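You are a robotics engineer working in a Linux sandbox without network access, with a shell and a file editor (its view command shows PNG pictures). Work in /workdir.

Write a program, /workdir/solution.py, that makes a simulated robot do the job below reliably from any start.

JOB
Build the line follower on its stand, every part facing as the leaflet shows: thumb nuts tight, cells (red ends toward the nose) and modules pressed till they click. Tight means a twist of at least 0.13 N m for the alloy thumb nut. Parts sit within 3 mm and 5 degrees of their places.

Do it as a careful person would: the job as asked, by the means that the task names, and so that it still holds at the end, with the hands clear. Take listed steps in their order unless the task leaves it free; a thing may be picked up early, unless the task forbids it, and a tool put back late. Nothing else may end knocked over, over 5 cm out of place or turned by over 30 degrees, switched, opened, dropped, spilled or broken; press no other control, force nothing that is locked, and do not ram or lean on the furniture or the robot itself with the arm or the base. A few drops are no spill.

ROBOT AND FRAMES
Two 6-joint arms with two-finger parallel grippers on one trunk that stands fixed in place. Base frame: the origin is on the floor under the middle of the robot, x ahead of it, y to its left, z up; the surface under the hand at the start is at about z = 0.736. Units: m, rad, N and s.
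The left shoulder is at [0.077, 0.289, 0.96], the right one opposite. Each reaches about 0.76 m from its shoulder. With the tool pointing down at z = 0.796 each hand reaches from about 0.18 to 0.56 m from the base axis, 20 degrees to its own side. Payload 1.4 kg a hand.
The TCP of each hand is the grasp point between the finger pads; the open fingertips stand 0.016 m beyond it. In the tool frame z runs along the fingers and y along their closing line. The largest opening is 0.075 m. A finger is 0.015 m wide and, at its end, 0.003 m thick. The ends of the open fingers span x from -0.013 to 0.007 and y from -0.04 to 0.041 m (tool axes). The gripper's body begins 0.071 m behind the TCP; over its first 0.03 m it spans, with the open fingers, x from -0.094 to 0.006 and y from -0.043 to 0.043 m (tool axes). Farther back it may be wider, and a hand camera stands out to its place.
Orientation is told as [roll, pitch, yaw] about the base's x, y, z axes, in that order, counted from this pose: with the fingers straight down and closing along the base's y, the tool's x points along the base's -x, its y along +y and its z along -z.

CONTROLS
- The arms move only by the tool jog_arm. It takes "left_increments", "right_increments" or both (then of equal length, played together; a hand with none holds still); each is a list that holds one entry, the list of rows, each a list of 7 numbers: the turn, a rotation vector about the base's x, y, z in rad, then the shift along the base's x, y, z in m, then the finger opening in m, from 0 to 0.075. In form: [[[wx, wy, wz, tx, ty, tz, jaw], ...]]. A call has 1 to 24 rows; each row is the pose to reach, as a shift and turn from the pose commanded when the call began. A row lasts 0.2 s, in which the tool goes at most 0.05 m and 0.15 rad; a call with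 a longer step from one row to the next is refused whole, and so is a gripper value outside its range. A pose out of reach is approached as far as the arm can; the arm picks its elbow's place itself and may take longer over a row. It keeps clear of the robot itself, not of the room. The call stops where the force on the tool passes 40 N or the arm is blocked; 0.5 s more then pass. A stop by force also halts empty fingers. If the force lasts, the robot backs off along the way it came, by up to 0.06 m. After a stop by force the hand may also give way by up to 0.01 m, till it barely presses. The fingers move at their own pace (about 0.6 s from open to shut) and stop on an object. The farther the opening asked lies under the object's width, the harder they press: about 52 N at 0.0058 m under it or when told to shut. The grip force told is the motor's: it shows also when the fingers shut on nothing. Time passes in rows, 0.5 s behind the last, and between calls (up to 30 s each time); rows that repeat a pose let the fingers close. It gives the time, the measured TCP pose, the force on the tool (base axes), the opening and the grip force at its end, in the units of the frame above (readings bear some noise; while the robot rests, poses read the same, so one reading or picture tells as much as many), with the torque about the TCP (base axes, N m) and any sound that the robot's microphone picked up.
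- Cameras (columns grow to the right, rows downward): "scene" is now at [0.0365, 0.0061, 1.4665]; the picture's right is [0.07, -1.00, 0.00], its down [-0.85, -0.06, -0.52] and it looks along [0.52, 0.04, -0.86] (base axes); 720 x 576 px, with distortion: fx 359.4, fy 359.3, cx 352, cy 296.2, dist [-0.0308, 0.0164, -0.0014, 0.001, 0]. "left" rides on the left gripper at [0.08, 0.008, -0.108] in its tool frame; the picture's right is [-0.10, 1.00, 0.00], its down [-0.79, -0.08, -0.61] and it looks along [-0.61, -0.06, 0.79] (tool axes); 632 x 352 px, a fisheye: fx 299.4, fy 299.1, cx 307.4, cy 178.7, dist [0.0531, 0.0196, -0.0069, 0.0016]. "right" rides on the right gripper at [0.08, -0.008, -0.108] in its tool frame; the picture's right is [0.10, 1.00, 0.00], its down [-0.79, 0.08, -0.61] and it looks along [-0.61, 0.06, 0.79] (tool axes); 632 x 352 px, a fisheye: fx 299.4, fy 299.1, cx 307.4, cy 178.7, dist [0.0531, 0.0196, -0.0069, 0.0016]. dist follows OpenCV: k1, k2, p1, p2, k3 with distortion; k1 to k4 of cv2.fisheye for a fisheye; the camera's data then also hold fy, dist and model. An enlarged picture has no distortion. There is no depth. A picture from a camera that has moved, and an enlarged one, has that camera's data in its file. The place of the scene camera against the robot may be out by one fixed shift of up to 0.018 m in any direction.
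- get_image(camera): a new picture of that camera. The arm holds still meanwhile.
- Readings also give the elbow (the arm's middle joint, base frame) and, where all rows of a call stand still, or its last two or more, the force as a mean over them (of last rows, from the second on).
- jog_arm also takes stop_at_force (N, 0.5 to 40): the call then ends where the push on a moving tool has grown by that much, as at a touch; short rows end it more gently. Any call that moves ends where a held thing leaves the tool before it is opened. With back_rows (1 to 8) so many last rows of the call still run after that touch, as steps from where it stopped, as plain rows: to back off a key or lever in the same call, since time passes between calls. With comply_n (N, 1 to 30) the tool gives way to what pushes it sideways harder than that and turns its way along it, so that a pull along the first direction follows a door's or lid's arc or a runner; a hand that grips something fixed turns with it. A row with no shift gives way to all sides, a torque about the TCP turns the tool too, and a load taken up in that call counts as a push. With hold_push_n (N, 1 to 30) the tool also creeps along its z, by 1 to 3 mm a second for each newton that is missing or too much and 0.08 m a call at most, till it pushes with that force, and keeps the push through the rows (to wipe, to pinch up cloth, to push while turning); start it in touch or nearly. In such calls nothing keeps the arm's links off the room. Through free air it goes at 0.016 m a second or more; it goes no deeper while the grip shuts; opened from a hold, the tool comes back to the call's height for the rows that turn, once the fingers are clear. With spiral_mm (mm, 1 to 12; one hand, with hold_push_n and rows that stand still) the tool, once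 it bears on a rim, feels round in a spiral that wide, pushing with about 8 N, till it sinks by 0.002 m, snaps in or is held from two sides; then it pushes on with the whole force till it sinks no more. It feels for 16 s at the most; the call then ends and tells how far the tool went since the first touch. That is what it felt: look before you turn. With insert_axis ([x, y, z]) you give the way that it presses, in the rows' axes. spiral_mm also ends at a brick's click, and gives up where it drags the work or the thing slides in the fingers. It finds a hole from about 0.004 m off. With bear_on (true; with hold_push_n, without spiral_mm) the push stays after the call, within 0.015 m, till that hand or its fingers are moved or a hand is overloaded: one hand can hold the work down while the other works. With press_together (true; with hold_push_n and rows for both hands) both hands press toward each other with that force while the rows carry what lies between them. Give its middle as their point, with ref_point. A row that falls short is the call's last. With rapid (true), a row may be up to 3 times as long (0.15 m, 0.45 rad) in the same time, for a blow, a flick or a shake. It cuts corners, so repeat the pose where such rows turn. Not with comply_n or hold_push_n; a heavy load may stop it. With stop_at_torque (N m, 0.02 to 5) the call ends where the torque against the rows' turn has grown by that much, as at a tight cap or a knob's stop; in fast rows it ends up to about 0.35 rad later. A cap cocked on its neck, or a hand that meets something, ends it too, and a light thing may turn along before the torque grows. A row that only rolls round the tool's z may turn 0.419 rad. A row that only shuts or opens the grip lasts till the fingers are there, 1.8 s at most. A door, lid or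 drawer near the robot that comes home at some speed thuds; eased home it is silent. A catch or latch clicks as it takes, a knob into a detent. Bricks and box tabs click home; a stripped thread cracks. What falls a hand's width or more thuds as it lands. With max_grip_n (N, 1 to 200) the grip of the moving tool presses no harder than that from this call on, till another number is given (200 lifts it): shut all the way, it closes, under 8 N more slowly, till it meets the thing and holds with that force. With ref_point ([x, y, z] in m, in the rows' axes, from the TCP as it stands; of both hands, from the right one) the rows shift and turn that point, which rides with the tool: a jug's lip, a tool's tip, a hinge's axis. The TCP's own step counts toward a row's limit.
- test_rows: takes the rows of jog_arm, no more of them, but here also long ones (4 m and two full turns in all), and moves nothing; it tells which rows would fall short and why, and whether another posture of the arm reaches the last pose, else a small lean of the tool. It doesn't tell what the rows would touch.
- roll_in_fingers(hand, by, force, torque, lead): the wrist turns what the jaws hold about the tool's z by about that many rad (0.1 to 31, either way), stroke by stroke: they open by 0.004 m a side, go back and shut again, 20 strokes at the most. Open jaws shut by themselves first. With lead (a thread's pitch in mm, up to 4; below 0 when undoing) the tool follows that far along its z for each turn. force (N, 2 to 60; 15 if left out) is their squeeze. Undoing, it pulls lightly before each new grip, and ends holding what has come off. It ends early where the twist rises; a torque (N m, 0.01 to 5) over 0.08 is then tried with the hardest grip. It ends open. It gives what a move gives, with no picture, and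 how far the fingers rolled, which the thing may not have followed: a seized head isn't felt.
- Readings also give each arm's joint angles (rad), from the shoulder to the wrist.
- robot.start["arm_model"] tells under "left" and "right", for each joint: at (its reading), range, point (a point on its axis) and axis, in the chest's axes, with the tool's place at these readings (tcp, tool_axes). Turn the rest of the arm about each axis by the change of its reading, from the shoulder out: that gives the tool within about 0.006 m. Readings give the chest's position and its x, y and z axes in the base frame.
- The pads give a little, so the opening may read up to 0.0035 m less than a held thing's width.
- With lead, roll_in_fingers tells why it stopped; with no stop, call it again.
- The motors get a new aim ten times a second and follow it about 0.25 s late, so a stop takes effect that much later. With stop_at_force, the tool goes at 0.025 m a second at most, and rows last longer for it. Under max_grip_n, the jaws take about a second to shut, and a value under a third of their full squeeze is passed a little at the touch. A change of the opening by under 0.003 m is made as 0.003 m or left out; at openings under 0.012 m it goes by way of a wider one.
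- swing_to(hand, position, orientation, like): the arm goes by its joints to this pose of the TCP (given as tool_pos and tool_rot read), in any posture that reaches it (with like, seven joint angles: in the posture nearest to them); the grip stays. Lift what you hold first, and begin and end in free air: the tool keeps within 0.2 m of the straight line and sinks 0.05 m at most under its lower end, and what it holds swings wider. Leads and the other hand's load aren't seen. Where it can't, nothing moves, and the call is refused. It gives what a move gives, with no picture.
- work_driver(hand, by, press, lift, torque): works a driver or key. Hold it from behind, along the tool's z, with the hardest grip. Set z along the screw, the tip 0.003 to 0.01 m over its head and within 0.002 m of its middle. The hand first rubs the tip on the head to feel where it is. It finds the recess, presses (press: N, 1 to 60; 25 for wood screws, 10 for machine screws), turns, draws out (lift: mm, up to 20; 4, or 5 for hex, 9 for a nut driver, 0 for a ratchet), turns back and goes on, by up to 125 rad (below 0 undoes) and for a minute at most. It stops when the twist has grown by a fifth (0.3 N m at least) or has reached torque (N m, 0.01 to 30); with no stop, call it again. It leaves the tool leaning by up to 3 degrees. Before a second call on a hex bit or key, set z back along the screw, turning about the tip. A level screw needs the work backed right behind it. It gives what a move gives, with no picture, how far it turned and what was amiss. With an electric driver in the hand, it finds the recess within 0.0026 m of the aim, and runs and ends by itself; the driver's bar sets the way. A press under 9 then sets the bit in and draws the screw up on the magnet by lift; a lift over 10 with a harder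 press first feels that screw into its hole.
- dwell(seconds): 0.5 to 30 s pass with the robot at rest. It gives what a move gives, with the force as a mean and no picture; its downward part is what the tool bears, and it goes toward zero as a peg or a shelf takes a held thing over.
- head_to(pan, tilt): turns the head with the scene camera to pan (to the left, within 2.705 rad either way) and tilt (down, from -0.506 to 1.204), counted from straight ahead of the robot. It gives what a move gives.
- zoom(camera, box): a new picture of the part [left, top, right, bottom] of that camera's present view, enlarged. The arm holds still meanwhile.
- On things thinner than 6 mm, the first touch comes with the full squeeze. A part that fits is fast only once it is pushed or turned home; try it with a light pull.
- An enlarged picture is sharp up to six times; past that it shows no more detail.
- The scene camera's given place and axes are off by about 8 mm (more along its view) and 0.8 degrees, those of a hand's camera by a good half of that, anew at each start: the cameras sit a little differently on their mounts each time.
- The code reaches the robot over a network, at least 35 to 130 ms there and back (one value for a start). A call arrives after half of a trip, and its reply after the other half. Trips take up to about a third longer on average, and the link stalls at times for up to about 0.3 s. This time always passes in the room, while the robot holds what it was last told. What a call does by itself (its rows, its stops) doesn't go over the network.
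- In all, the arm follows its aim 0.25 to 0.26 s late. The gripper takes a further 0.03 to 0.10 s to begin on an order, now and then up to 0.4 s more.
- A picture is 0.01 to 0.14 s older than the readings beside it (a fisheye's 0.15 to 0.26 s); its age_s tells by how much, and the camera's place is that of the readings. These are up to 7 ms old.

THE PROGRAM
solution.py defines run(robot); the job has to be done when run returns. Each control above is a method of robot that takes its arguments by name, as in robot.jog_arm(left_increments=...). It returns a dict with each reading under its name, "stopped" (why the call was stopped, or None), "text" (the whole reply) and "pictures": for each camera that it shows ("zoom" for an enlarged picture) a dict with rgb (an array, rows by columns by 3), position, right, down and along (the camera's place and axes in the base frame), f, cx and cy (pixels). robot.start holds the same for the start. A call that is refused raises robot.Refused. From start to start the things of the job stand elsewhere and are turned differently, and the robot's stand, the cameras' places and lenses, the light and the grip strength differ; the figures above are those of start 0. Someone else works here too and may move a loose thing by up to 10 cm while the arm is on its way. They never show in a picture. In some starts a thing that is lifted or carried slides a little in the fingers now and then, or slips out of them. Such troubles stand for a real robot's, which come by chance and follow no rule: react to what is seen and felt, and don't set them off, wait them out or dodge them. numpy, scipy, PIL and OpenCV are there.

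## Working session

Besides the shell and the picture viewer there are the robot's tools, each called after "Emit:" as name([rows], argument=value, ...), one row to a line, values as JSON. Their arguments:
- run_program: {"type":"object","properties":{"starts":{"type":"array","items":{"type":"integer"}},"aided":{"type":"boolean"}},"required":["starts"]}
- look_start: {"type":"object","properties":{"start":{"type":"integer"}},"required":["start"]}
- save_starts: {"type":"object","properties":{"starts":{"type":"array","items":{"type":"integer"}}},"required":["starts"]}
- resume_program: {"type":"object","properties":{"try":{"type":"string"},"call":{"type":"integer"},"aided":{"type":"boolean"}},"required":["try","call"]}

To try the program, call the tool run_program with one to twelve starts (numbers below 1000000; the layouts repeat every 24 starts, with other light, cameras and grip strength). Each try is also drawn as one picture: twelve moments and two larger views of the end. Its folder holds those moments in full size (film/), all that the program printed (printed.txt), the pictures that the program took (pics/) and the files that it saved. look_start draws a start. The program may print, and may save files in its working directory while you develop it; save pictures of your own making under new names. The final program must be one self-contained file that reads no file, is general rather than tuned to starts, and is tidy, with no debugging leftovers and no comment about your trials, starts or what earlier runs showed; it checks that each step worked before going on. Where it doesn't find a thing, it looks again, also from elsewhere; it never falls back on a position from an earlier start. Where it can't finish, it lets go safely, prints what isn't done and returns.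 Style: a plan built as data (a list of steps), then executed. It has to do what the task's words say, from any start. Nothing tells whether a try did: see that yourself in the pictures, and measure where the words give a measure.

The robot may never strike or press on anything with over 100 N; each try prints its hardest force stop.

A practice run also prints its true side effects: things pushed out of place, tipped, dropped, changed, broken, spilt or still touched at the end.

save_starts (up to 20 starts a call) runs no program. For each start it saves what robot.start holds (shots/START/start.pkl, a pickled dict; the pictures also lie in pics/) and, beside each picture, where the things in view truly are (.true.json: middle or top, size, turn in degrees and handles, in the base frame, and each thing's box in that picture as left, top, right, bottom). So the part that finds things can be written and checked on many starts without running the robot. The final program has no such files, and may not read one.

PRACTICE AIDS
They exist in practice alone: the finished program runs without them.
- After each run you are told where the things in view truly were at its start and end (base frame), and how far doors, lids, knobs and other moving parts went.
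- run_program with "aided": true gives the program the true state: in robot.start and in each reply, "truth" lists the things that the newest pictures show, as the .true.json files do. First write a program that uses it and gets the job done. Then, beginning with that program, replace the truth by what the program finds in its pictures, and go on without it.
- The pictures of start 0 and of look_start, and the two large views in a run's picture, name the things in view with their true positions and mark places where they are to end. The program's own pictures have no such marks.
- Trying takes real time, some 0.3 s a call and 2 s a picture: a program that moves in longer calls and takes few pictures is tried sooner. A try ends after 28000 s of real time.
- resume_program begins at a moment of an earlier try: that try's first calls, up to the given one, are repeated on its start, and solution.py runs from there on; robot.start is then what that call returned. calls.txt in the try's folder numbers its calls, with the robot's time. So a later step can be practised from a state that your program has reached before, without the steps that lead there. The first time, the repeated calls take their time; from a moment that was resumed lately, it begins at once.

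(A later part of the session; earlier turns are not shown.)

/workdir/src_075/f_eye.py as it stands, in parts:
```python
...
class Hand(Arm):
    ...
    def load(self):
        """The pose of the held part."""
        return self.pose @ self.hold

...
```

View /workdir/runs/077_start203/film.png

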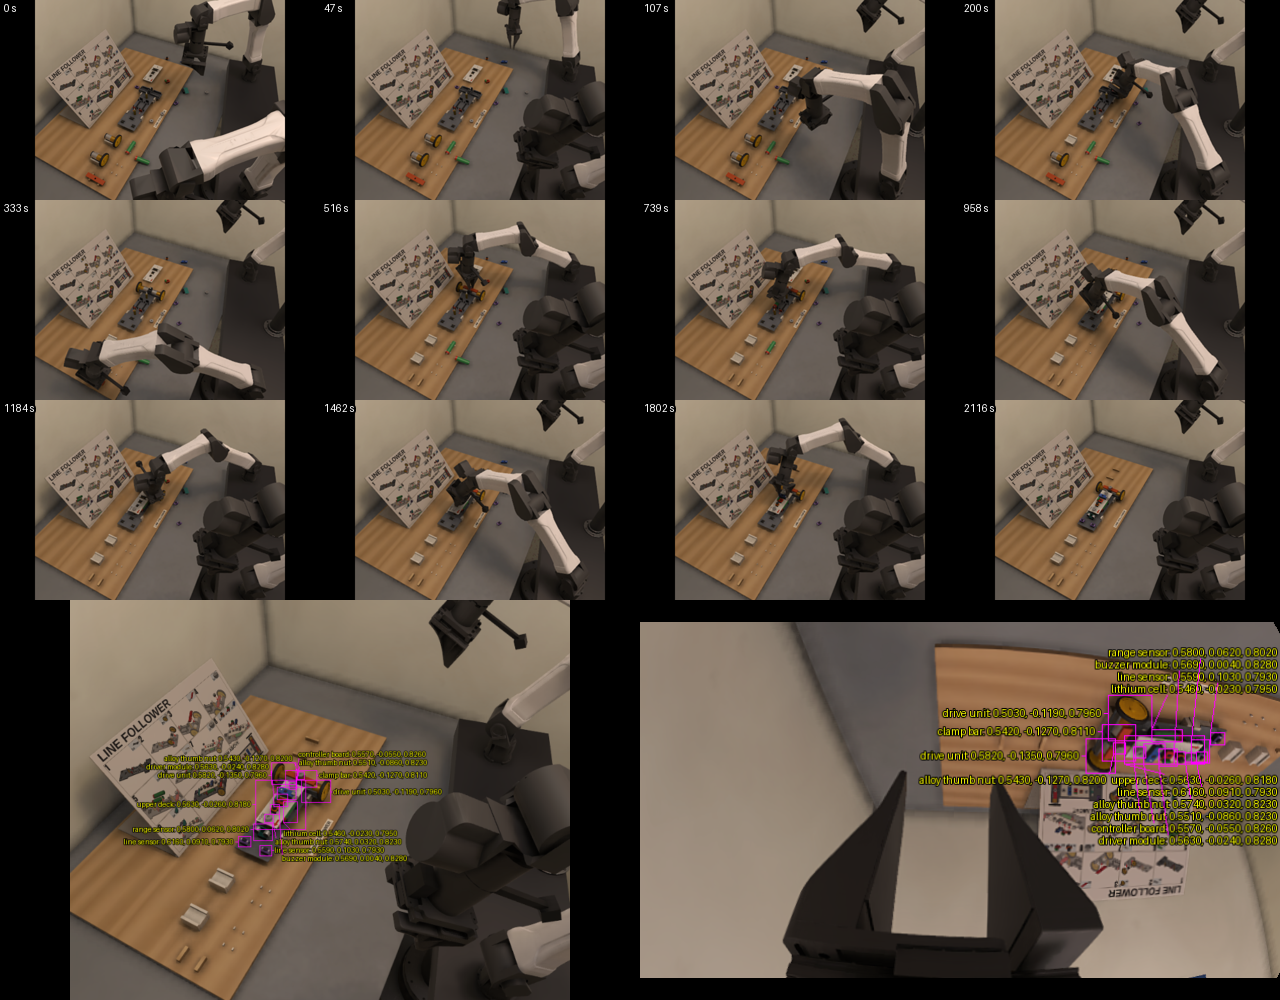

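```bash
cd /workdir; cat runs/077_start203/pics/994_zoom.json; echo; cat > dev/swings.py <<'E'
import sys,glob,json,numpy as np
run=sys.argv[1]
L=[l.split() for l in open(f'/workdir/runs/{run}/calls.txt')]
calls=[int(l[0]) for l in L if l[-1]=='zoom']
pics=sorted(glob.glob(f'/workdir/runs/{run}/pics/*_zoom.json'),key=lambda f:int(f.split('/')[-1].split('_')[0]))
P={n:json.load(open(f)) for n,f in zip(calls,pics)}
def s(n): p=P[n]; return f"{n}:{p.get('camera',p.get('name',''))}{np.round(p['position'],2)}"
if len(sys.argv)>2:
    a,b=map(int,sys.argv[2].split('-'))
    for l in L:
        if l[0].isdigit() and a<=int(l[0])<=b: print(' '.join(l), s(int(l[0])) if int(l[0]) in P else '', (np.round(P[int(l[0])]['along'],2), round(P[int(l[0])]['f'])) if int(l[0]) in P else '')
else:
  for l in L:
    if l[-1]=='swing_to':
        n=int(l[0]); b=[c for c in calls if c<n]; a=[c for c in calls if c>n]
        print(n,l[1],s(b[-1]) if b else '',s(a[0]) if a else '')
E
python dev/swings.py 077_start203
```

```text
{"position": [0.3836, -0.3488, 0.8482], "right": [0.9567, 0.2907, -0.0162], "down": [0.1181, -0.3365, 0.9342], "along": [0.2662, -0.8956, -0.3563], "f": 237.9, "cx": 307.1, "cy": 377.0, "age_s": 0.187}
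8 8.1 7:[ 0.22 -0.16  1.1 ] 12:[ 0.47 -0.14  1.04]
10 11.0 7:[ 0.22 -0.16  1.1 ] 12:[ 0.47 -0.14  1.04]
28 58.9 26:[ 0.54 -0.29  1.06] 30:[0.51 0.18 1.03]
50 117.7 48:[0.48 0.48 1.04] 52:[ 0.22 -0.2   1.05]
70 166.9 65:[ 0.27 -0.09  0.83] 72:[0.47 0.24 0.88]
130 279.3 125:[0.42 0.25 0.88] 132:[0.26 0.15 0.93]
159 324.3 157:[ 0.6  -0.13  0.97] 161:[0.48 0.41 0.89]
184 362.9 179:[0.38 0.25 0.83] 186:[0.32 0.01 0.89]
287 571.7 233:[ 0.45 -0.16  0.95] 311:[ 0.44 -0.15  0.95]
317 619.5 315:[ 0.52 -0.14  1.  ] 319:[0.4  0.26 0.92]
333 674.4 328:[0.34 0.11 0.92] 335:[0.33 0.01 0.87]
415 797.3 413:[ 0.54 -0.13  0.92] 417:[0.51 0.16 0.93]
448 849.1 446:[ 0.48 -0.05  0.95] 450:[ 0.55 -0.44  0.87]
473 884.8 471:[ 0.54 -0.17  0.9 ] 475:[0.36 0.01 0.86]
604 1164.5 602:[0.52 0.03 0.99] 606:[ 0.47 -0.04  0.94]
751 1453.0 749:[ 0.56 -0.01  1.03] 753:[0.44 0.04 0.9 ]
783 1517.8 781:[0.54 0.01 1.02] 785:[0.43 0.03 0.9 ]
851 1633.2 839:[ 0.56 -0.02  1.02] 857:[0.44 0.04 0.9 ]
855 1649.0 839:[ 0.56 -0.02  1.02] 857:[0.44 0.04 0.9 ]
876 1681.7 871:[ 0.35 -0.06  0.92] 878:[ 0.22 -0.1   0.83]
1015 1923.4 1010:[0.36 0.09 0.93] 1017:[0.42 0.22 0.86]
1084 2052.3 1082:[0.49 0.13 0.89] 1086:[ 0.31 -0.05  0.89]
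1099 2076.1 1094:[0.26 0.08 0.89] 1101:[ 0.27 -0.07  0.87]
1123 2114.4 1120:[0.45 0.14 0.91] 
```

```bash
cd /workdir; cat dev/src/m_nut.py; python dev/swings.py 077_start203 228-316 | awk '{printf "%s | ", $0}'; echo; echo; python dev/swings.py 077_start203 735-872 | awk '{printf "%s | ", $0}'
```

```text
# ----------------------------------------------------------------------------
# Screwing a thumb nut down
# ----------------------------------------------------------------------------

PITCH = 0.8 * MM
THREAD = 6 * PITCH
TIGHT = 0.15
WRIST_DRAG = 0.07
PUSH = 1.5
TIP_ROOM = 2 * MM
LIGHT_SQUEEZE, SQUEEZE = 0.0032, 0.008
STEADY_ELBOW = -0.83


class Spanner:
    """A hand's postures round a nut, ordered so that going through them turns it clockwise.

    A slight lean is best, as the wrist can then make the strokes while the arm stays nearly still.
    """

    STEP = 2 * np.pi / len(SYMMETRIES["thumb nut"])
    CENTRED = np.diag(1 / np.r_[np.radians([2, 2, 8]), 2.2 * MM, 2.2 * MM, 2.2 * MM])

    def __init__(self, shop, nut, seat):
        self.shop, self.nut, self.seat = shop, nut, seat
        grips, terrain, choices = grips_of(nut.kind, 5), shop.terrain(nut), []
        for hand in shop.hands:
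            costs, openings = holds(hand, tools_at(nut.kind, shift(z=-TIP_ROOM) @ seat, grips), grips, terrain,
                                    rise=THREAD + TIP_ROOM)
            for k in np.flatnonzero(np.isfinite(costs).sum(0) > 3):
                q = hand.calibration.rough_joints(seat @ SYMMETRIES[nut.kind] @ grips.poses[k])
                usable = np.isfinite(costs[:, k]) & (q[:, 2] > STEADY_ELBOW)
                for possible, run in itertools.groupby(np.argsort(q[:, 5]), usable.__getitem__):
                    run = list(run)
                    if possible and len(run) > 3:
                        cost = ((60 + 100 * np.ptp(q[run, :3], axis=0).sum()) / (len(run) - 1) + 2 * grips.costs[k]
                                + costs[run, k].mean() + (hand is not shop.working))
                        choices.append((cost, hand, SYMMETRIES[nut.kind][run[0]] @ grips.poses[k], grips.widths[k],
                                        openings[run, k].min(), q[run]))
        if not choices:
            raise Trouble("there is no room to turn the thumb nut")
        _, self.hand, self.grip, self.width, opening, q = min(choices, key=lambda choice: choice[0])
        self.open, self.shut = min(opening, self.width + 0.012), self.width - LIGHT_SQUEEZE
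        self.last, self.middle = len(q) - 1, np.argmin(np.abs(q[:, 5]))
        self.at, self.pace = self.middle, min(1.45, 0.17 / np.abs(np.diff(q[:, :5], axis=0)).max())
        self.q = q  #D
        say('spanner', self.hand.hand, len(q), self.middle, 'pace', self.pace, 'along', self.grip[:3, 2], 'tip', apply(self.grip, np.array([0, 0, .016])) / MM, self.open / MM)  #D

    def tool(self, place):
        return shift(z=self.nut.thread) @ self.seat @ frame(rot_z(-place * self.STEP)) @ self.grip

    def sweep(self, end, pace, push=0.0):
        """Aims that lead from the present place of the stroke to another, with a gentle start and finish."""
        hand, rows = self.hand, np.arange(1, int(abs(end - self.at) / pace + 1.2 * pace) + 2)
        speeds = np.minimum(pace, 0.5 * np.minimum(rows, rows[::-1]))
        places = self.at + (end - self.at) * np.cumsum(speeds) / speeds.sum()
        start, *path = (hand.joints(self.tool(place)) for place in (self.at, *places))
        wrench = np.r_[0, 0, 0, -push * UP]
        return [aim + hand.loaded(q, self.nut.middle, wrench)
                for aim, q in zip(hand.aims_along(start, path)[0], [*path, path[-1]])]

    def note_place(self):
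        turn = self.hand.pose[:3, :3] @ self.tool(self.last / 2)[:3, :3].T
        self.at = self.last / 2 - rot_vector(turn)[2] / self.STEP

    def go_back(self, start):
        """Ease off, open, go back and see that the fingers stand round the nut."""
        hand, back = self.hand, self.sweep(start, self.pace)
        rest = hand.aim_for(hand.q, np.zeros(6))
        if hand.send([rest, rest, *back], [hand.jaw] + [self.open] * (len(back) + 1), rapid=True)["stopped"]:
            raise Trouble("the hand is held up at the thumb nut")
        self.off = fmt(difference(hand.pose, self.tool(start)))[3:]  #D
        hand.settle(self.tool(start), self.nut.middle, self.CENTRED, 3)
        self.note_place()

    def turn(self, end, pace, **options):
        """Shut the fingers and turn the nut; tells whether the turn was stopped."""
        hand, start = self.hand, self.at
        shutting = [hand.aim_for(hand.q, np.zeros(6))] if hand.jaw != self.shut else []
        aims = shutting + self.sweep(end, pace, PUSH)
        stopped = hand.send(aims, [self.shut] * len(aims), **options)["stopped"]
        self.note_place()
        say('  stroke', self.off, start, self.at, self.nut.thread / MM, 'gap', hand.gap / MM, hand.reply[hand.hand + '_grasp_force'], 'twist', hand.twist, fmt(difference(hand.pose, self.tool(self.at)))[[0, 1, 3, 4, 5]])  #D
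        if hand.gap < max(self.shut + 0.0008, self.width - 0.005):
            raise Trouble("the fingers have lost the thumb nut")
        self.nut.thread = max(0.0, self.nut.thread - (self.at - start) * self.STEP / (2 * np.pi) * PITCH)
        return stopped

    def resists(self):
        """With a new grip, where the wrist reads truest, try short turns: a tight nut holds the hand back."""
        self.go_back(max(0, min(self.middle, self.last - 1)))
        twists = []
        for step in (0.3, 0.3, 0.3):
            self.turn(self.at + step, 0.5)
            twists.append(self.hand.twist - WRIST_DRAG)
        self.hand.grip(self.shut)
        return max(twists) > TIGHT

    def tighten(self):
        """Run the nut down briskly with a light grip, then with a hard one and a feel for its stop,
        until it has twice withstood the twist of a tight one. If that takes long, the pads slip: squeeze harder."""
        hand, nut = self.hand, self.nut
        hand.jaw = self.open
        self.shop.travel(hand, hand.joints(shift(z=0.018) @ self.tool(self.at)))
        if not locate(self.shop, hand, nut, [shift(z=nut.thread) @ self.seat]):
            lose(self.shop, nut)
            raise Trouble("the thumb nut is not on its stud")
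        hand.approach(self.tool(self.at))
        while nut.thread > 0.2 * PITCH:
            self.go_back(0)
            self.turn(min(self.last, (nut.thread / PITCH - 0.08) * 2 * np.pi / self.STEP), self.pace, rapid=True)
        for stroke in range(int(7 * 2 * np.pi / self.STEP / self.last)):
            self.shut = self.width - SQUEEZE if stroke < 4 else 0
            self.go_back(0)
            stopped = self.turn(self.last, 0.5, stop_at_torque=0.16)
            if (stopped or hand.twist > TIGHT + WRIST_DRAG) and self.resists() and self.resists():
                hand.grip(self.open)
                withdraw(hand)
                return hand
        raise Trouble("the thumb nut does not get tight")
228 424.9 s jog_arm   | 229 426.0 s jog_arm   | 230 427.4 s jog_arm   | 231 427.9 s zoom 231:[ 0.58 -0.17  0.99] (array([-0.26,  0.39, -0.88]), 788) | 232 431.6 s jog_arm   | 233 432.2 s zoom 233:[ 0.45 -0.16  0.95] (array([ 0.72,  0.3 , -0.63]), 745) | 234 434.0 s jog_arm   | 235 436.6 s jog_arm   | 236 439.8 s jog_arm   | 237 443.2 s jog_arm   | 238 444.4 s jog_arm   | 239 447.5 s jog_arm   | 240 450.9 s jog_arm   | 241 452.4 s jog_arm   | 242 455.4 s jog_arm   | 243 458.8 s jog_arm   | 244 460.1 s jog_arm   | 245 463.1 s jog_arm   | 246 466.6 s jog_arm   | 247 469.6 s jog_arm   | 248 473.1 s jog_arm   | 249 474.3 s jog_arm   | 250 477.4 s jog_arm   | 251 480.9 s jog_arm   | 252 482.1 s jog_arm   | 253 485.1 s jog_arm   | 254 488.6 s jog_arm   | 255 489.8 s jog_arm   | 256 492.9 s jog_arm   | 257 496.1 s jog_arm   | 258 497.6 s jog_arm   | 259 500.6 s jog_arm   | 260 504.0 s jog_arm   | 261 505.2 s jog_arm   | 262 508.4 s jog_arm   | 263 511.9 s jog_arm   | 264 513.1 s jog_arm   | 265 516.1 s jog_arm   | 266 519.6 s jog_arm   | 267 520.8 s jog_arm   | 268 522.1 s jog_arm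   | 269 523.4 s jog_arm   | 270 526.5 s jog_arm   | 271 529.9 s jog_arm   | 272 532.7 s jog_arm   | 273 536.0 s jog_arm   | 274 537.2 s jog_arm   | 275 542.6 s jog_arm   | 276 543.7 s jog_arm   | 277 546.9 s jog_arm   | 278 552.8 s jog_arm   | 279 553.8 s jog_arm   | 280 557.2 s jog_arm   | 281 558.5 s jog_arm   | 282 563.9 s jog_arm   | 283 564.9 s jog_arm   | 284 568.4 s jog_arm   | 285 569.6 s jog_arm   | 286 570.9 s jog_arm   | 287 571.7 s swing_to   | 288 574.9 s jog_arm   | 289 576.4 s jog_arm   | 290 577.6 s jog_arm   | 291 578.9 s jog_arm   | 292 579.9 s jog_arm   | 293 582.7 s jog_arm   | 294 583.9 s jog_arm   | 295 589.4 s jog_arm   | 296 590.5 s jog_arm   | 297 592.9 s jog_arm   | 298 594.1 s jog_arm   | 299 595.5 s jog_arm   | 300 596.8 s jog_arm   | 301 598.0 s jog_arm   | 302 599.1 s jog_arm   | 303 601.1 s jog_arm   | 304 602.4 s jog_arm   | 305 603.8 s jog_arm   | 306 605.0 s jog_arm   | 307 606.3 s jog_arm   | 308 607.3 s jog_arm   | 309 608.3 s jog_arm   | 310 609.8 s jog_arm   | 311 610.3 s zoom 311:[ 0.44 -0.15  0.95] (array([ 0.74,  0.19, -0.64]), 732) | 312 613.3 s jog_arm   | 313 613.8 s zoom 313:[ 0.52 -0.14  1.  ] (array([ 0.28, -0.34, -0.9 ]), 731) | 314 614.1 s zoom 314:[ 0.52 -0.14  1.  ] (array([ 0.28, -0.34, -0.9 ]), 824) | 315 614.4 s zoom 315:[ 0.52 -0.14  1.  ] (array([ 0.28, -0.34, -0.9 ]), 825) | 316 618.6 s jog_arm   | 

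735 1416.5 s jog_arm   | 736 1417.8 s jog_arm   | 737 1419.0 s jog_arm   | 738 1420.2 s jog_arm   | 739 1421.5 s jog_arm   | 740 1422.9 s jog_arm   | 741 1423.4 s zoom 741:[0.43 0.03 0.88] (array([ 0.97, -0.13, -0.21]), 671) | 742 1427.4 s jog_arm   | 743 1428.0 s zoom 743:[0.43 0.03 0.88] (array([ 0.97, -0.13, -0.19]), 671) | 744 1432.0 s jog_arm   | 745 1432.5 s zoom 745:[0.43 0.03 0.87] (array([ 0.97, -0.14, -0.2 ]), 671) | 746 1433.7 s jog_arm   | 747 1435.2 s jog_arm   | 748 1438.9 s jog_arm   | 749 1439.4 s zoom 749:[ 0.56 -0.01  1.03] (array([ 0.01,  0.24, -0.97]), 903) | 750 1452.2 s jog_arm   | 751 1453.0 s swing_to   | 752 1456.9 s jog_arm   | 753 1457.4 s zoom 753:[0.44 0.04 0.9 ] (array([ 0.94, -0.26, -0.23]), 242) | 754 1457.7 s zoom 754:[0.44 0.04 0.9 ] (array([ 0.94, -0.26, -0.23]), 751) | 755 1459.7 s jog_arm   | 756 1461.0 s jog_arm   | 757 1462.2 s jog_arm   | 758 1463.6 s jog_arm   | 759 1464.1 s zoom 759:[0.44 0.04 0.91] (array([ 0.94, -0.24, -0.24]), 712) | 760 1465.5 s jog_arm   | 761 1466.0 s zoom 761:[0.44 0.04 0.89] (array([ 0.94, -0.26, -0.23]), 463) | 762 1467.9 s jog_arm   | 763 1468.4 s zoom 763:[0.44 0.04 0.88] (array([ 0.94, -0.25, -0.23]), 712) | 764 1469.8 s jog_arm   | 765 1471.0 s jog_arm   | 766 1472.5 s jog_arm   | 767 1473.0 s zoom 767:[0.44 0.05 0.87] (array([ 0.93, -0.27, -0.24]), 713) | 768 1476.6 s jog_arm   | 769 1477.2 s zoom 769:[0.44 0.05 0.87] (array([ 0.93, -0.27, -0.24]), 712) | 770 1481.2 s jog_arm   | 771 1481.7 s zoom 771:[0.44 0.05 0.87] (array([ 0.93, -0.27, -0.23]), 712) | 772 1486.1 s jog_arm   | 773 1486.6 s zoom 773:[0.44 0.04 0.87] (array([ 0.93, -0.27, -0.23]), 712) | 774 1491.7 s jog_arm   | 775 1492.2 s zoom 775:[0.44 0.05 0.87] (array([ 0.93, -0.27, -0.23]), 712) | 776 1497.4 s jog_arm   | 777 1497.9 s zoom 777:[0.44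 0.05 0.87] (array([ 0.93, -0.27, -0.23]), 712) | 778 1499.3 s jog_arm   | 779 1501.0 s jog_arm   | 780 1504.1 s jog_arm   | 781 1504.6 s zoom 781:[0.54 0.01 1.02] (array([ 0.22,  0.08, -0.97]), 906) | 782 1517.0 s jog_arm   | 783 1517.8 s swing_to   | 784 1521.9 s jog_arm   | 785 1522.4 s zoom 785:[0.43 0.03 0.9 ] (array([ 0.97, -0.14, -0.19]), 235) | 786 1522.7 s zoom 786:[0.43 0.03 0.9 ] (array([ 0.97, -0.14, -0.19]), 716) | 787 1524.7 s jog_arm   | 788 1526.0 s jog_arm   | 789 1527.2 s jog_arm   | 790 1528.6 s jog_arm   | 791 1529.1 s zoom 791:[0.43 0.03 0.9 ] (array([ 0.97, -0.15, -0.2 ]), 676) | 792 1530.4 s jog_arm   | 793 1530.9 s zoom 793:[0.43 0.03 0.89] (array([ 0.97, -0.13, -0.2 ]), 439) | 794 1532.5 s jog_arm   | 795 1533.0 s zoom 795:[0.43 0.03 0.88] (array([ 0.97, -0.13, -0.19]), 676) | 796 1534.5 s jog_arm   | 797 1535.7 s jog_arm   | 798 1536.9 s jog_arm   | 799 1538.1 s jog_arm   | 800 1539.4 s jog_arm   | 801 1540.6 s jog_arm   | 802 1541.8 s jog_arm   | 803 1543.0 s jog_arm   | 804 1544.5 s jog_arm   | 805 1545.0 s zoom 805:[0.43 0.03 0.88] (array([ 0.97, -0.15, -0.2 ]), 676) | 806 1549.0 s jog_arm   | 807 1549.5 s zoom 807:[0.43 0.03 0.87] (array([ 0.97, -0.13, -0.2 ]), 676) | 808 1551.0 s jog_arm   | 809 1554.4 s jog_arm   | 810 1555.0 s zoom 810:[0.43 0.03 0.87] (array([ 0.97, -0.13, -0.2 ]), 675) | 811 1559.0 s jog_arm   | 812 1559.5 s zoom 812:[0.43 0.03 0.87] (array([ 0.97, -0.13, -0.2 ]), 675) | 813 1563.8 s jog_arm   | 814 1564.3 s zoom 814:[0.43 0.03 0.87] (array([ 0.97, -0.13, -0.2 ]), 675) | 815 1568.7 s jog_arm   | 816 1569.2 s zoom 816:[0.43 0.03 0.87] (array([ 0.97, -0.13, -0.2 ]), 675) | 817 1573.8 s jog_arm   | 818 1574.3 s zoom 818:[0.43 0.03 0.88] (array([ 0.97, -0.13, -0.19]), 676) | 819 1575.5 s jog_arm   | 820 1576.8 s jog_arm   |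 821 1577.3 s zoom 821:[0.43 0.03 0.88] (array([ 0.97, -0.13, -0.19]), 676) | 822 1578.7 s jog_arm   | 823 1579.9 s jog_arm   | 824 1581.1 s jog_arm   | 825 1582.3 s jog_arm   | 826 1583.6 s jog_arm   | 827 1584.8 s jog_arm   | 828 1586.0 s jog_arm   | 829 1587.3 s jog_arm   | 830 1588.7 s jog_arm   | 831 1589.2 s zoom 831:[0.43 0.03 0.88] (array([ 0.97, -0.11, -0.2 ]), 676) | 832 1593.2 s jog_arm   | 833 1593.7 s zoom 833:[0.43 0.03 0.87] (array([ 0.97, -0.13, -0.18]), 676) | 834 1597.8 s jog_arm   | 835 1598.3 s zoom 835:[0.43 0.03 0.88] (array([ 0.97, -0.13, -0.21]), 676) | 836 1599.5 s jog_arm   | 837 1601.0 s jog_arm   | 838 1604.9 s jog_arm   | 839 1605.4 s zoom 839:[ 0.56 -0.02  1.02] (array([-0.01,  0.22, -0.98]), 879) | 840 1607.4 s jog_arm   | 841 1608.7 s jog_arm   | 842 1609.9 s jog_arm   | 843 1611.1 s jog_arm   | 844 1612.3 s jog_arm   | 845 1613.5 s jog_arm   | 846 1617.2 s jog_arm   | 847 1621.0 s jog_arm   | 848 1625.3 s jog_arm   | 849 1629.6 s jog_arm   | 850 1632.3 s jog_arm   | 851 1633.2 s swing_to   | 852 1634.6 s jog_arm   | 853 1635.6 s jog_arm   | 854 1648.1 s jog_arm   | 855 1649.0 s swing_to   | 856 1652.8 s jog_arm   | 857 1653.4 s zoom 857:[0.44 0.04 0.9 ] (array([ 0.94, -0.26, -0.22]), 242) | 858 1653.7 s zoom 858:[0.44 0.04 0.9 ] (array([ 0.94, -0.26, -0.22]), 751) | 859 1654.0 s zoom 859:[0.44 0.04 0.9 ] (array([ 0.94, -0.26, -0.22]), 890) | 860 1656.3 s jog_arm   | 861 1656.9 s zoom 861:[0.41 0.02 0.86] (array([ 0.99, -0.09,  0.06]), 232) | 862 1657.2 s zoom 862:[0.41 0.02 0.86] (array([ 0.99, -0.09,  0.06]), 722) | 863 1659.7 s jog_arm   | 864 1660.9 s jog_arm   | 865 1662.2 s jog_arm   | 866 1663.4 s jog_arm   | 867 1664.6 s jog_arm   | 868 1666.1 s jog_arm   | 869 1666.6 s zoom 869:[0.42 0.02 0.86] (array([ 1.  , -0.07,  0.06]), 720)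 | 870 1671.6 s jog_arm   | 871 1672.1 s zoom 871:[ 0.35 -0.06  0.92] (array([-0.08,  0.05, -1.  ]), 313) | 872 1673.9 s jog_arm   | 
```

```bash
cd /workdir; cat dev/src/l_fit.py; python dev/bycall.py 077_start203 266 725-871
```

```text
# ----------------------------------------------------------------------------
# Fitting a held part to its seat
# ----------------------------------------------------------------------------

ABOVE_GATE = 3.2 * MM
SHOULDER = np.eye(6)[1]
PRESSES = (19, 26, 31, 35, 37)
PRESSED_AT = {"range sensor": (3.9, 0, 30), "driver": (0, -3, 11)}
FEELING = np.array([(0, 0), (1.2, 0), (-1.2, 0), (0, 0.6), (0, -0.6), (2.2, 0)]) * MM


@dataclass(frozen=True)
class Gate:
    """A narrow place on a part's way down (mm and degrees): how high above the seat it is, how far
    the part may be off there along x and y and turned about each axis, how far aside it is best led,
    how far below it the part has surely passed, by how much the part seems farther off than it is,
    how much of a benefit of the doubt its height gets after each vain try, on which side a wall guides it,
    and how low it can come without a click."""
    height: float
    play: tuple
    turns: tuple
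    aside: tuple = (0, 0)
    through: float = 1.8
    beyond: float = 0.5
    benefit: float = 0.0
    wall: tuple = (0, 0)
    lowest: float = -np.inf

    def gauge(self, slant):
        """What counts is how far a part is from the slanted line along which it will be dipped."""
        skew = np.eye(6)
        skew[3:5, 5] = -slant[:2]
        return skew / np.r_[np.radians(self.turns), np.multiply([*self.play, 2.0], MM)][:, None]


def height_over(hand, goal):
    middle = hand.held.solid.middle
    return apply(hand.load, middle)[2] - apply(goal, middle)[2]


def felt_at(hand, pose):
    """Where the held part is if it rests as high as a pose: pictures show its direction well, but not its distance."""
    sight = unit(apply(hand.load, hand.held.solid.middle) - hand.camera[:3, 3])
    return shift(*height_over(hand, pose) * sight / max(-sight[2], 0.45)) @ hand.load


def watch(shop, hand):
    """Look at the held part near its seat, where there is no room to make up for a big slide."""
    hold = hand.hold
    inspect(shop, hand)
    slide = difference(hand.hold, hold)
    if norm(slide[:3]) > 6 * DEG or norm(slide[3:]) > 4 * MM:
        raise Trouble(f"the {hand.held.kind} has slid in the fingers")


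def line_up(shop, hand, target, point, gauge):
    """Bring the held part to a pose: roughly at first, and finely once the camera has seen it close by."""
    for _ in range(3):
        hand.settle(target @ inverse(hand.hold), point, gauge / 3, 2)
        watch(shop, hand)
        miss = twist_of(target @ inverse(hand.load), point)
        say('  line up', fmt(miss), gauge @ miss)  #D
        if norm(miss[3:]) < 5 * MM:
            break
    hand.settle(target @ inverse(hand.hold), point, gauge, 8)
    say('  lined  ', gauge @ twist_of(target @ inverse(hand.load), point))  #D


def rub(hand, target, point, gate, width):
    """Let a part that bears lightly on a rim wander round a pose below it, so that it can drop in."""
    angles = np.arange(1, 15) * np.pi / 3.5
    sizes = width * np.minimum(1, np.linspace(4, 0.5, len(angles)))
    twists = [np.r_[0, 0, 0.5 * gate.turns[2] * DEG * np.sin(1.5 * angle), MM * np.cos(angle), MM * np.sin(angle), 0]
              for angle in angles]
    path = [hand.joints(motion(size * twist, point) @ target @ inverse(hand.hold))
            for size, twist in zip(sizes, twists)]
    hand.send(hand.aims_along(hand.q, [*path, hand.joints(target @ inverse(hand.hold))])[0])


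def dip(hand, point, fall, depth):
    """Lower a point by a fall and slowly on by a depth, with the shoulder alone: so its way is known best."""
    turns = (fall + depth * np.array([0, 0.45, 1, 1])) / -hand.calibration.jacobian(hand.q, point)[5, 1]
    hand.send(list(hand.aim_for(hand.q + np.outer(turns, SHOULDER), SHOULDER)))


def dipping_line(hand, point):
    """How a point moves when the shoulder alone lifts it by one unit."""
    swing = hand.calibration.jacobian(hand.q, point)[3:, 1]
    return swing / swing[2]


def touch_stud(shop, hand, top):
    """Set a nut on top of its stud, a little aside, to feel how it sits in the fingers."""
    for side in SIDES * 2:
        rest = shift(*side * 4 * MM * unit(hand.pose[:3, 1] * [1, 1, 0])) @ top
        start = shift(*6 * MM * dipping_line(hand, rest[:3, 3])) @ rest @ inverse(hand.hold)
        hand.approach(start)
        hand.settle(start, rest[:3, 3], np.diag(1 / np.r_[0.05, 0.05, 0.1, 1.5 * MM, 1.5 * MM, 3 * MM]))
        dip(hand, rest[:3, 3], height_over(hand, top), 9 * MM)
        watch(shop, hand)
        felt = felt_at(hand, top)
        touched = 2 * MM < norm((felt - top)[:2, 3]) < 6.5 * MM
        say('  touched', touched, fmt(difference(hand.load, top)), fmt(difference(felt, top))[3:], hand.force)  #D
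        if touched:
            hand.hold = hand.first_hold = inverse(hand.pose) @ felt
            return
        hand.follow(hand.line(shift(z=8 * MM - height_over(hand, top)) @ hand.pose, 0.002))
    raise Trouble("the thumb nut does not meet its stud")


def pass_gates(shop, hand, goal, gates, floor=0.0):
    """Lead the held part through the last of some gates, and through the others whenever it is above them."""
    *upper, gate = gates
    sight = unit((apply(hand.load, hand.held.solid.middle) - hand.camera[:3, 3]) * [1, 1, 0])
    way = shift(*(gate.aside + gate.beyond * sight[:2]) * MM) @ goal
    height, ready = gate.height * MM, gate.height * MM + ABOVE_GATE
    point = apply(way, hand.held.solid.middle * [1, 1, 0]) + height * UP
    depth = min(height - floor + 0.5 * MM, 4.5 * MM)
    mark = height - min(0.4 * depth, gate.through * MM)

    def passed():
        astray = norm(twist_of(hand.load @ inverse(way), point)[3:5])
        return height_over(hand, goal) < mark and astray < 5.5 * MM

    for toward, across in FEELING:
        if not passed() and height_over(hand, goal) < ready - 2 * MM:
            hand.follow(hand.line(shift(z=ready + MM - height_over(hand, goal)) @ hand.pose, 0.002))
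        if upper and height_over(hand, goal) > ready + 2.5 * MM:
            pass_gates(shop, hand, goal, upper, ready)
        if passed():
            return
        slant, offset = dipping_line(hand, point), toward * sight + across * np.cross(UP, sight)
        start = shift(*(offset + height * UP + ABOVE_GATE * slant)) @ way
        if height_over(hand, start) > 2.5 * MM:
            hand.approach(start @ inverse(hand.hold))
        line_up(shop, hand, start, point, gate.gauge(slant))
        dip(hand, point, height_over(hand, goal) - height, depth)
        say('  dipped', fmt(difference(hand.load, goal)), 'gate', gate.height, hand.force)  #D
        if height_over(hand, goal) > height - 0.75 * depth:
            watch(shop, hand)
            say('  seen  ', fmt(difference(hand.load, goal)))  #D
        for width in (1.5, 3):
            if not passed():
                rub(hand, shift(*np.multiply(gate.wall, width * MM), height - depth) @ way, point, gate, width)
                watch(shop, hand)
                say('  rubbed', fmt(difference(hand.load, goal)))  #D
        mark += gate.benefit * MM
    if not passed():
        raise Trouble(f"the {hand.held.kind} does not go into its seat")


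def press(hand, point, force):
    hand.bear_down(point, force * np.array([0.3, 0.6, 0.85, 1, 1, 1, 1, 0.6, 0.25, 0]))


def press_home(shop, hand, goal, gates):
    """Press harder and harder until the part clicks, and then once more, as its seat may have a second catch."""
    for force in PRESSES:
        clicked = hand.clicks
        press(hand, apply(hand.load, hand.held.solid.middle), force)
        say('  pressed', force, hand.clicks, fmt(difference(hand.load, goal)), hand.force)  #D
        if clicked:
            return
        if not hand.clicks:
            inspect(shop, hand)
            if height_over(hand, goal) < gates[-1].lowest * MM:
                say('  too low', fmt(difference(hand.load, goal)))  #D
                hand.hold = hand.first_hold = inverse(hand.pose) @ felt_at(hand, shift(z=gates[-1].lowest * MM) @ goal)
            miss = difference(hand.load, goal)
            say('  seen  ', fmt(miss))  #D
            if norm(miss[3:5]) > 1.1 * MM or norm(miss[:3]) > 4 * DEG:
                hand.follow(hand.line(shift(z=gates[-1].height * MM + ABOVE_GATE - miss[5]) @ hand.pose, 0.002))
                pass_gates(shop, hand, goal, gates)


def prodding_pose(shop, part, point):
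    """The hand and the pose, as upright as may be, in which the fingertips stand on a point of a part."""
    azimuths = (0, np.pi) if part.kind == "range sensor" else np.arange(12) * np.pi / 6
    turns = np.array([rot_z(azimuth) @ rot_y(lean * DEG) @ rot_x(cant * DEG) @ TOOL_DOWN
                      for azimuth in azimuths for lean in range(-30, 31, 10) for cant in (-12, 0, 12)])
    tools, terrain = frame(turns, point - turns @ TIP), shop.terrain(part)
    grips = Grips(tools, *np.outer([PROD, 0, PROD], np.ones(len(tools))))
    askew = 20 * tools[:, 2, 1] ** 2 - Terrain([part.body]).clearance(apply(tools, opened(FINGERTIPS, PROD)), 2) / MM
    costs = {hand: holds(hand, tools[None], grips, terrain, care=12)[0][0] + askew + (hand is not shop.working)
             for hand in shop.hands}
    hand = min(costs, key=lambda hand: costs[hand].min())
    if not np.isfinite(costs[hand].min()):
        raise Trouble(f"the {part.kind} cannot be pressed from above")
    return hand, tools[costs[hand].argmin()]


def press_from_above(shop, part, goal):
    """Where the pads slide before a part clicks, the fingertips are set on top of it; gives the hand that did it."""
    spot = np.array(PRESSED_AT.get(part.kind, (0, 0, 10))) * MM
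    hand, tool = prodding_pose(shop, part, apply(goal, spot))
    hand.jaw, hand.clicks = PROD, 0
    shop.travel(hand, hand.joints(shift(z=HOVER + 0.01) @ tool))
    guesses = [shift(z=height * MM) @ goal for height in (2, 7)]
    if not locate(shop, hand, part, guesses, goal) or norm((part.middle - apply(goal, part.solid.middle))[:2]) > 3 * MM:
        raise Trouble(f"the {part.kind} does not lie in the mouth of its seat")
    point = apply(part.pose, spot)
    tool = shift(*(point - apply(tool, TIP))) @ tool
    tool = shift(z=-Terrain([part.body]).clearance(apply(tool, opened(FINGERTIPS, PROD)))) @ tool
    hand.approach(shift(z=3 * MM) @ tool)
    hand.settle(shift(z=3 * MM) @ tool, point, np.diag(1 / np.r_[0.05, 0.05, 0.05, MM, MM, 2 * MM]))
    hand.approach(shift(z=-MM) @ tool)
    for force in PRESSES:
        clicked = hand.clicks
        press(hand, point, force)
        say('  prodded', force, hand.clicks, fmt(difference(hand.pose, tool)), hand.force)  #D
        if clicked:
            break
    withdraw(hand)
    if not hand.clicks:
        raise Trouble(f"the {part.kind} does not click")
    return hand


def bed_down(shop, hand, goal, gates):
    """Rub a part down that hangs a little above its seat; if that lifts it out, it is led in again.

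    It may be let go only when it is nearer to its seat than to its last gate, as it could still be resting on that.
    """
    for width in (1.5, 3, 1.5):
        if height_over(hand, goal) > 1.5 * MM:
            rub(hand, shift(z=-1.5 * MM) @ goal, apply(goal, hand.held.solid.middle), gates[-1], width)
            inspect(shop, hand)
            say('  bedded', fmt(difference(hand.load, goal)), hand.force)  #D
            pass_gates(shop, hand, goal, gates)
    if height_over(hand, goal) > gates[-1].height * MM / 2:
        raise Trouble(f"the {hand.held.kind} does not go all the way down")


def insert(shop, hand, goal, gates):
    """Lead the held part down through its gates until it rests."""
    margin = 0.014 + 2 * np.sqrt(hand.calibration.doubt(hand.joints(goal @ inverse(hand.hold)))[5, 5])
    above = shift(*gates[0].aside * np.full(2, MM), gates[0].height * MM + margin) @ goal
    shop.travel(hand, hand.joints(above @ inverse(hand.hold)))
    inspect(shop, hand, 0.2)
    if not hand.oriented:
        raise Trouble(f"the seat of the {hand.held.kind} is not where it should be")
    if hand.held.thread:
        touch_stud(shop, hand, shift(z=gates[0].height * MM) @ goal)
    hand.clicks = 0
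    pass_gates(shop, hand, goal, gates)
    if height_over(hand, goal) > 1.5 * MM:
        hand.approach(shift(z=-0.5 * MM) @ goal @ inverse(hand.hold))
    say('  down', fmt(difference(hand.load, goal)), hand.force)  #D
```

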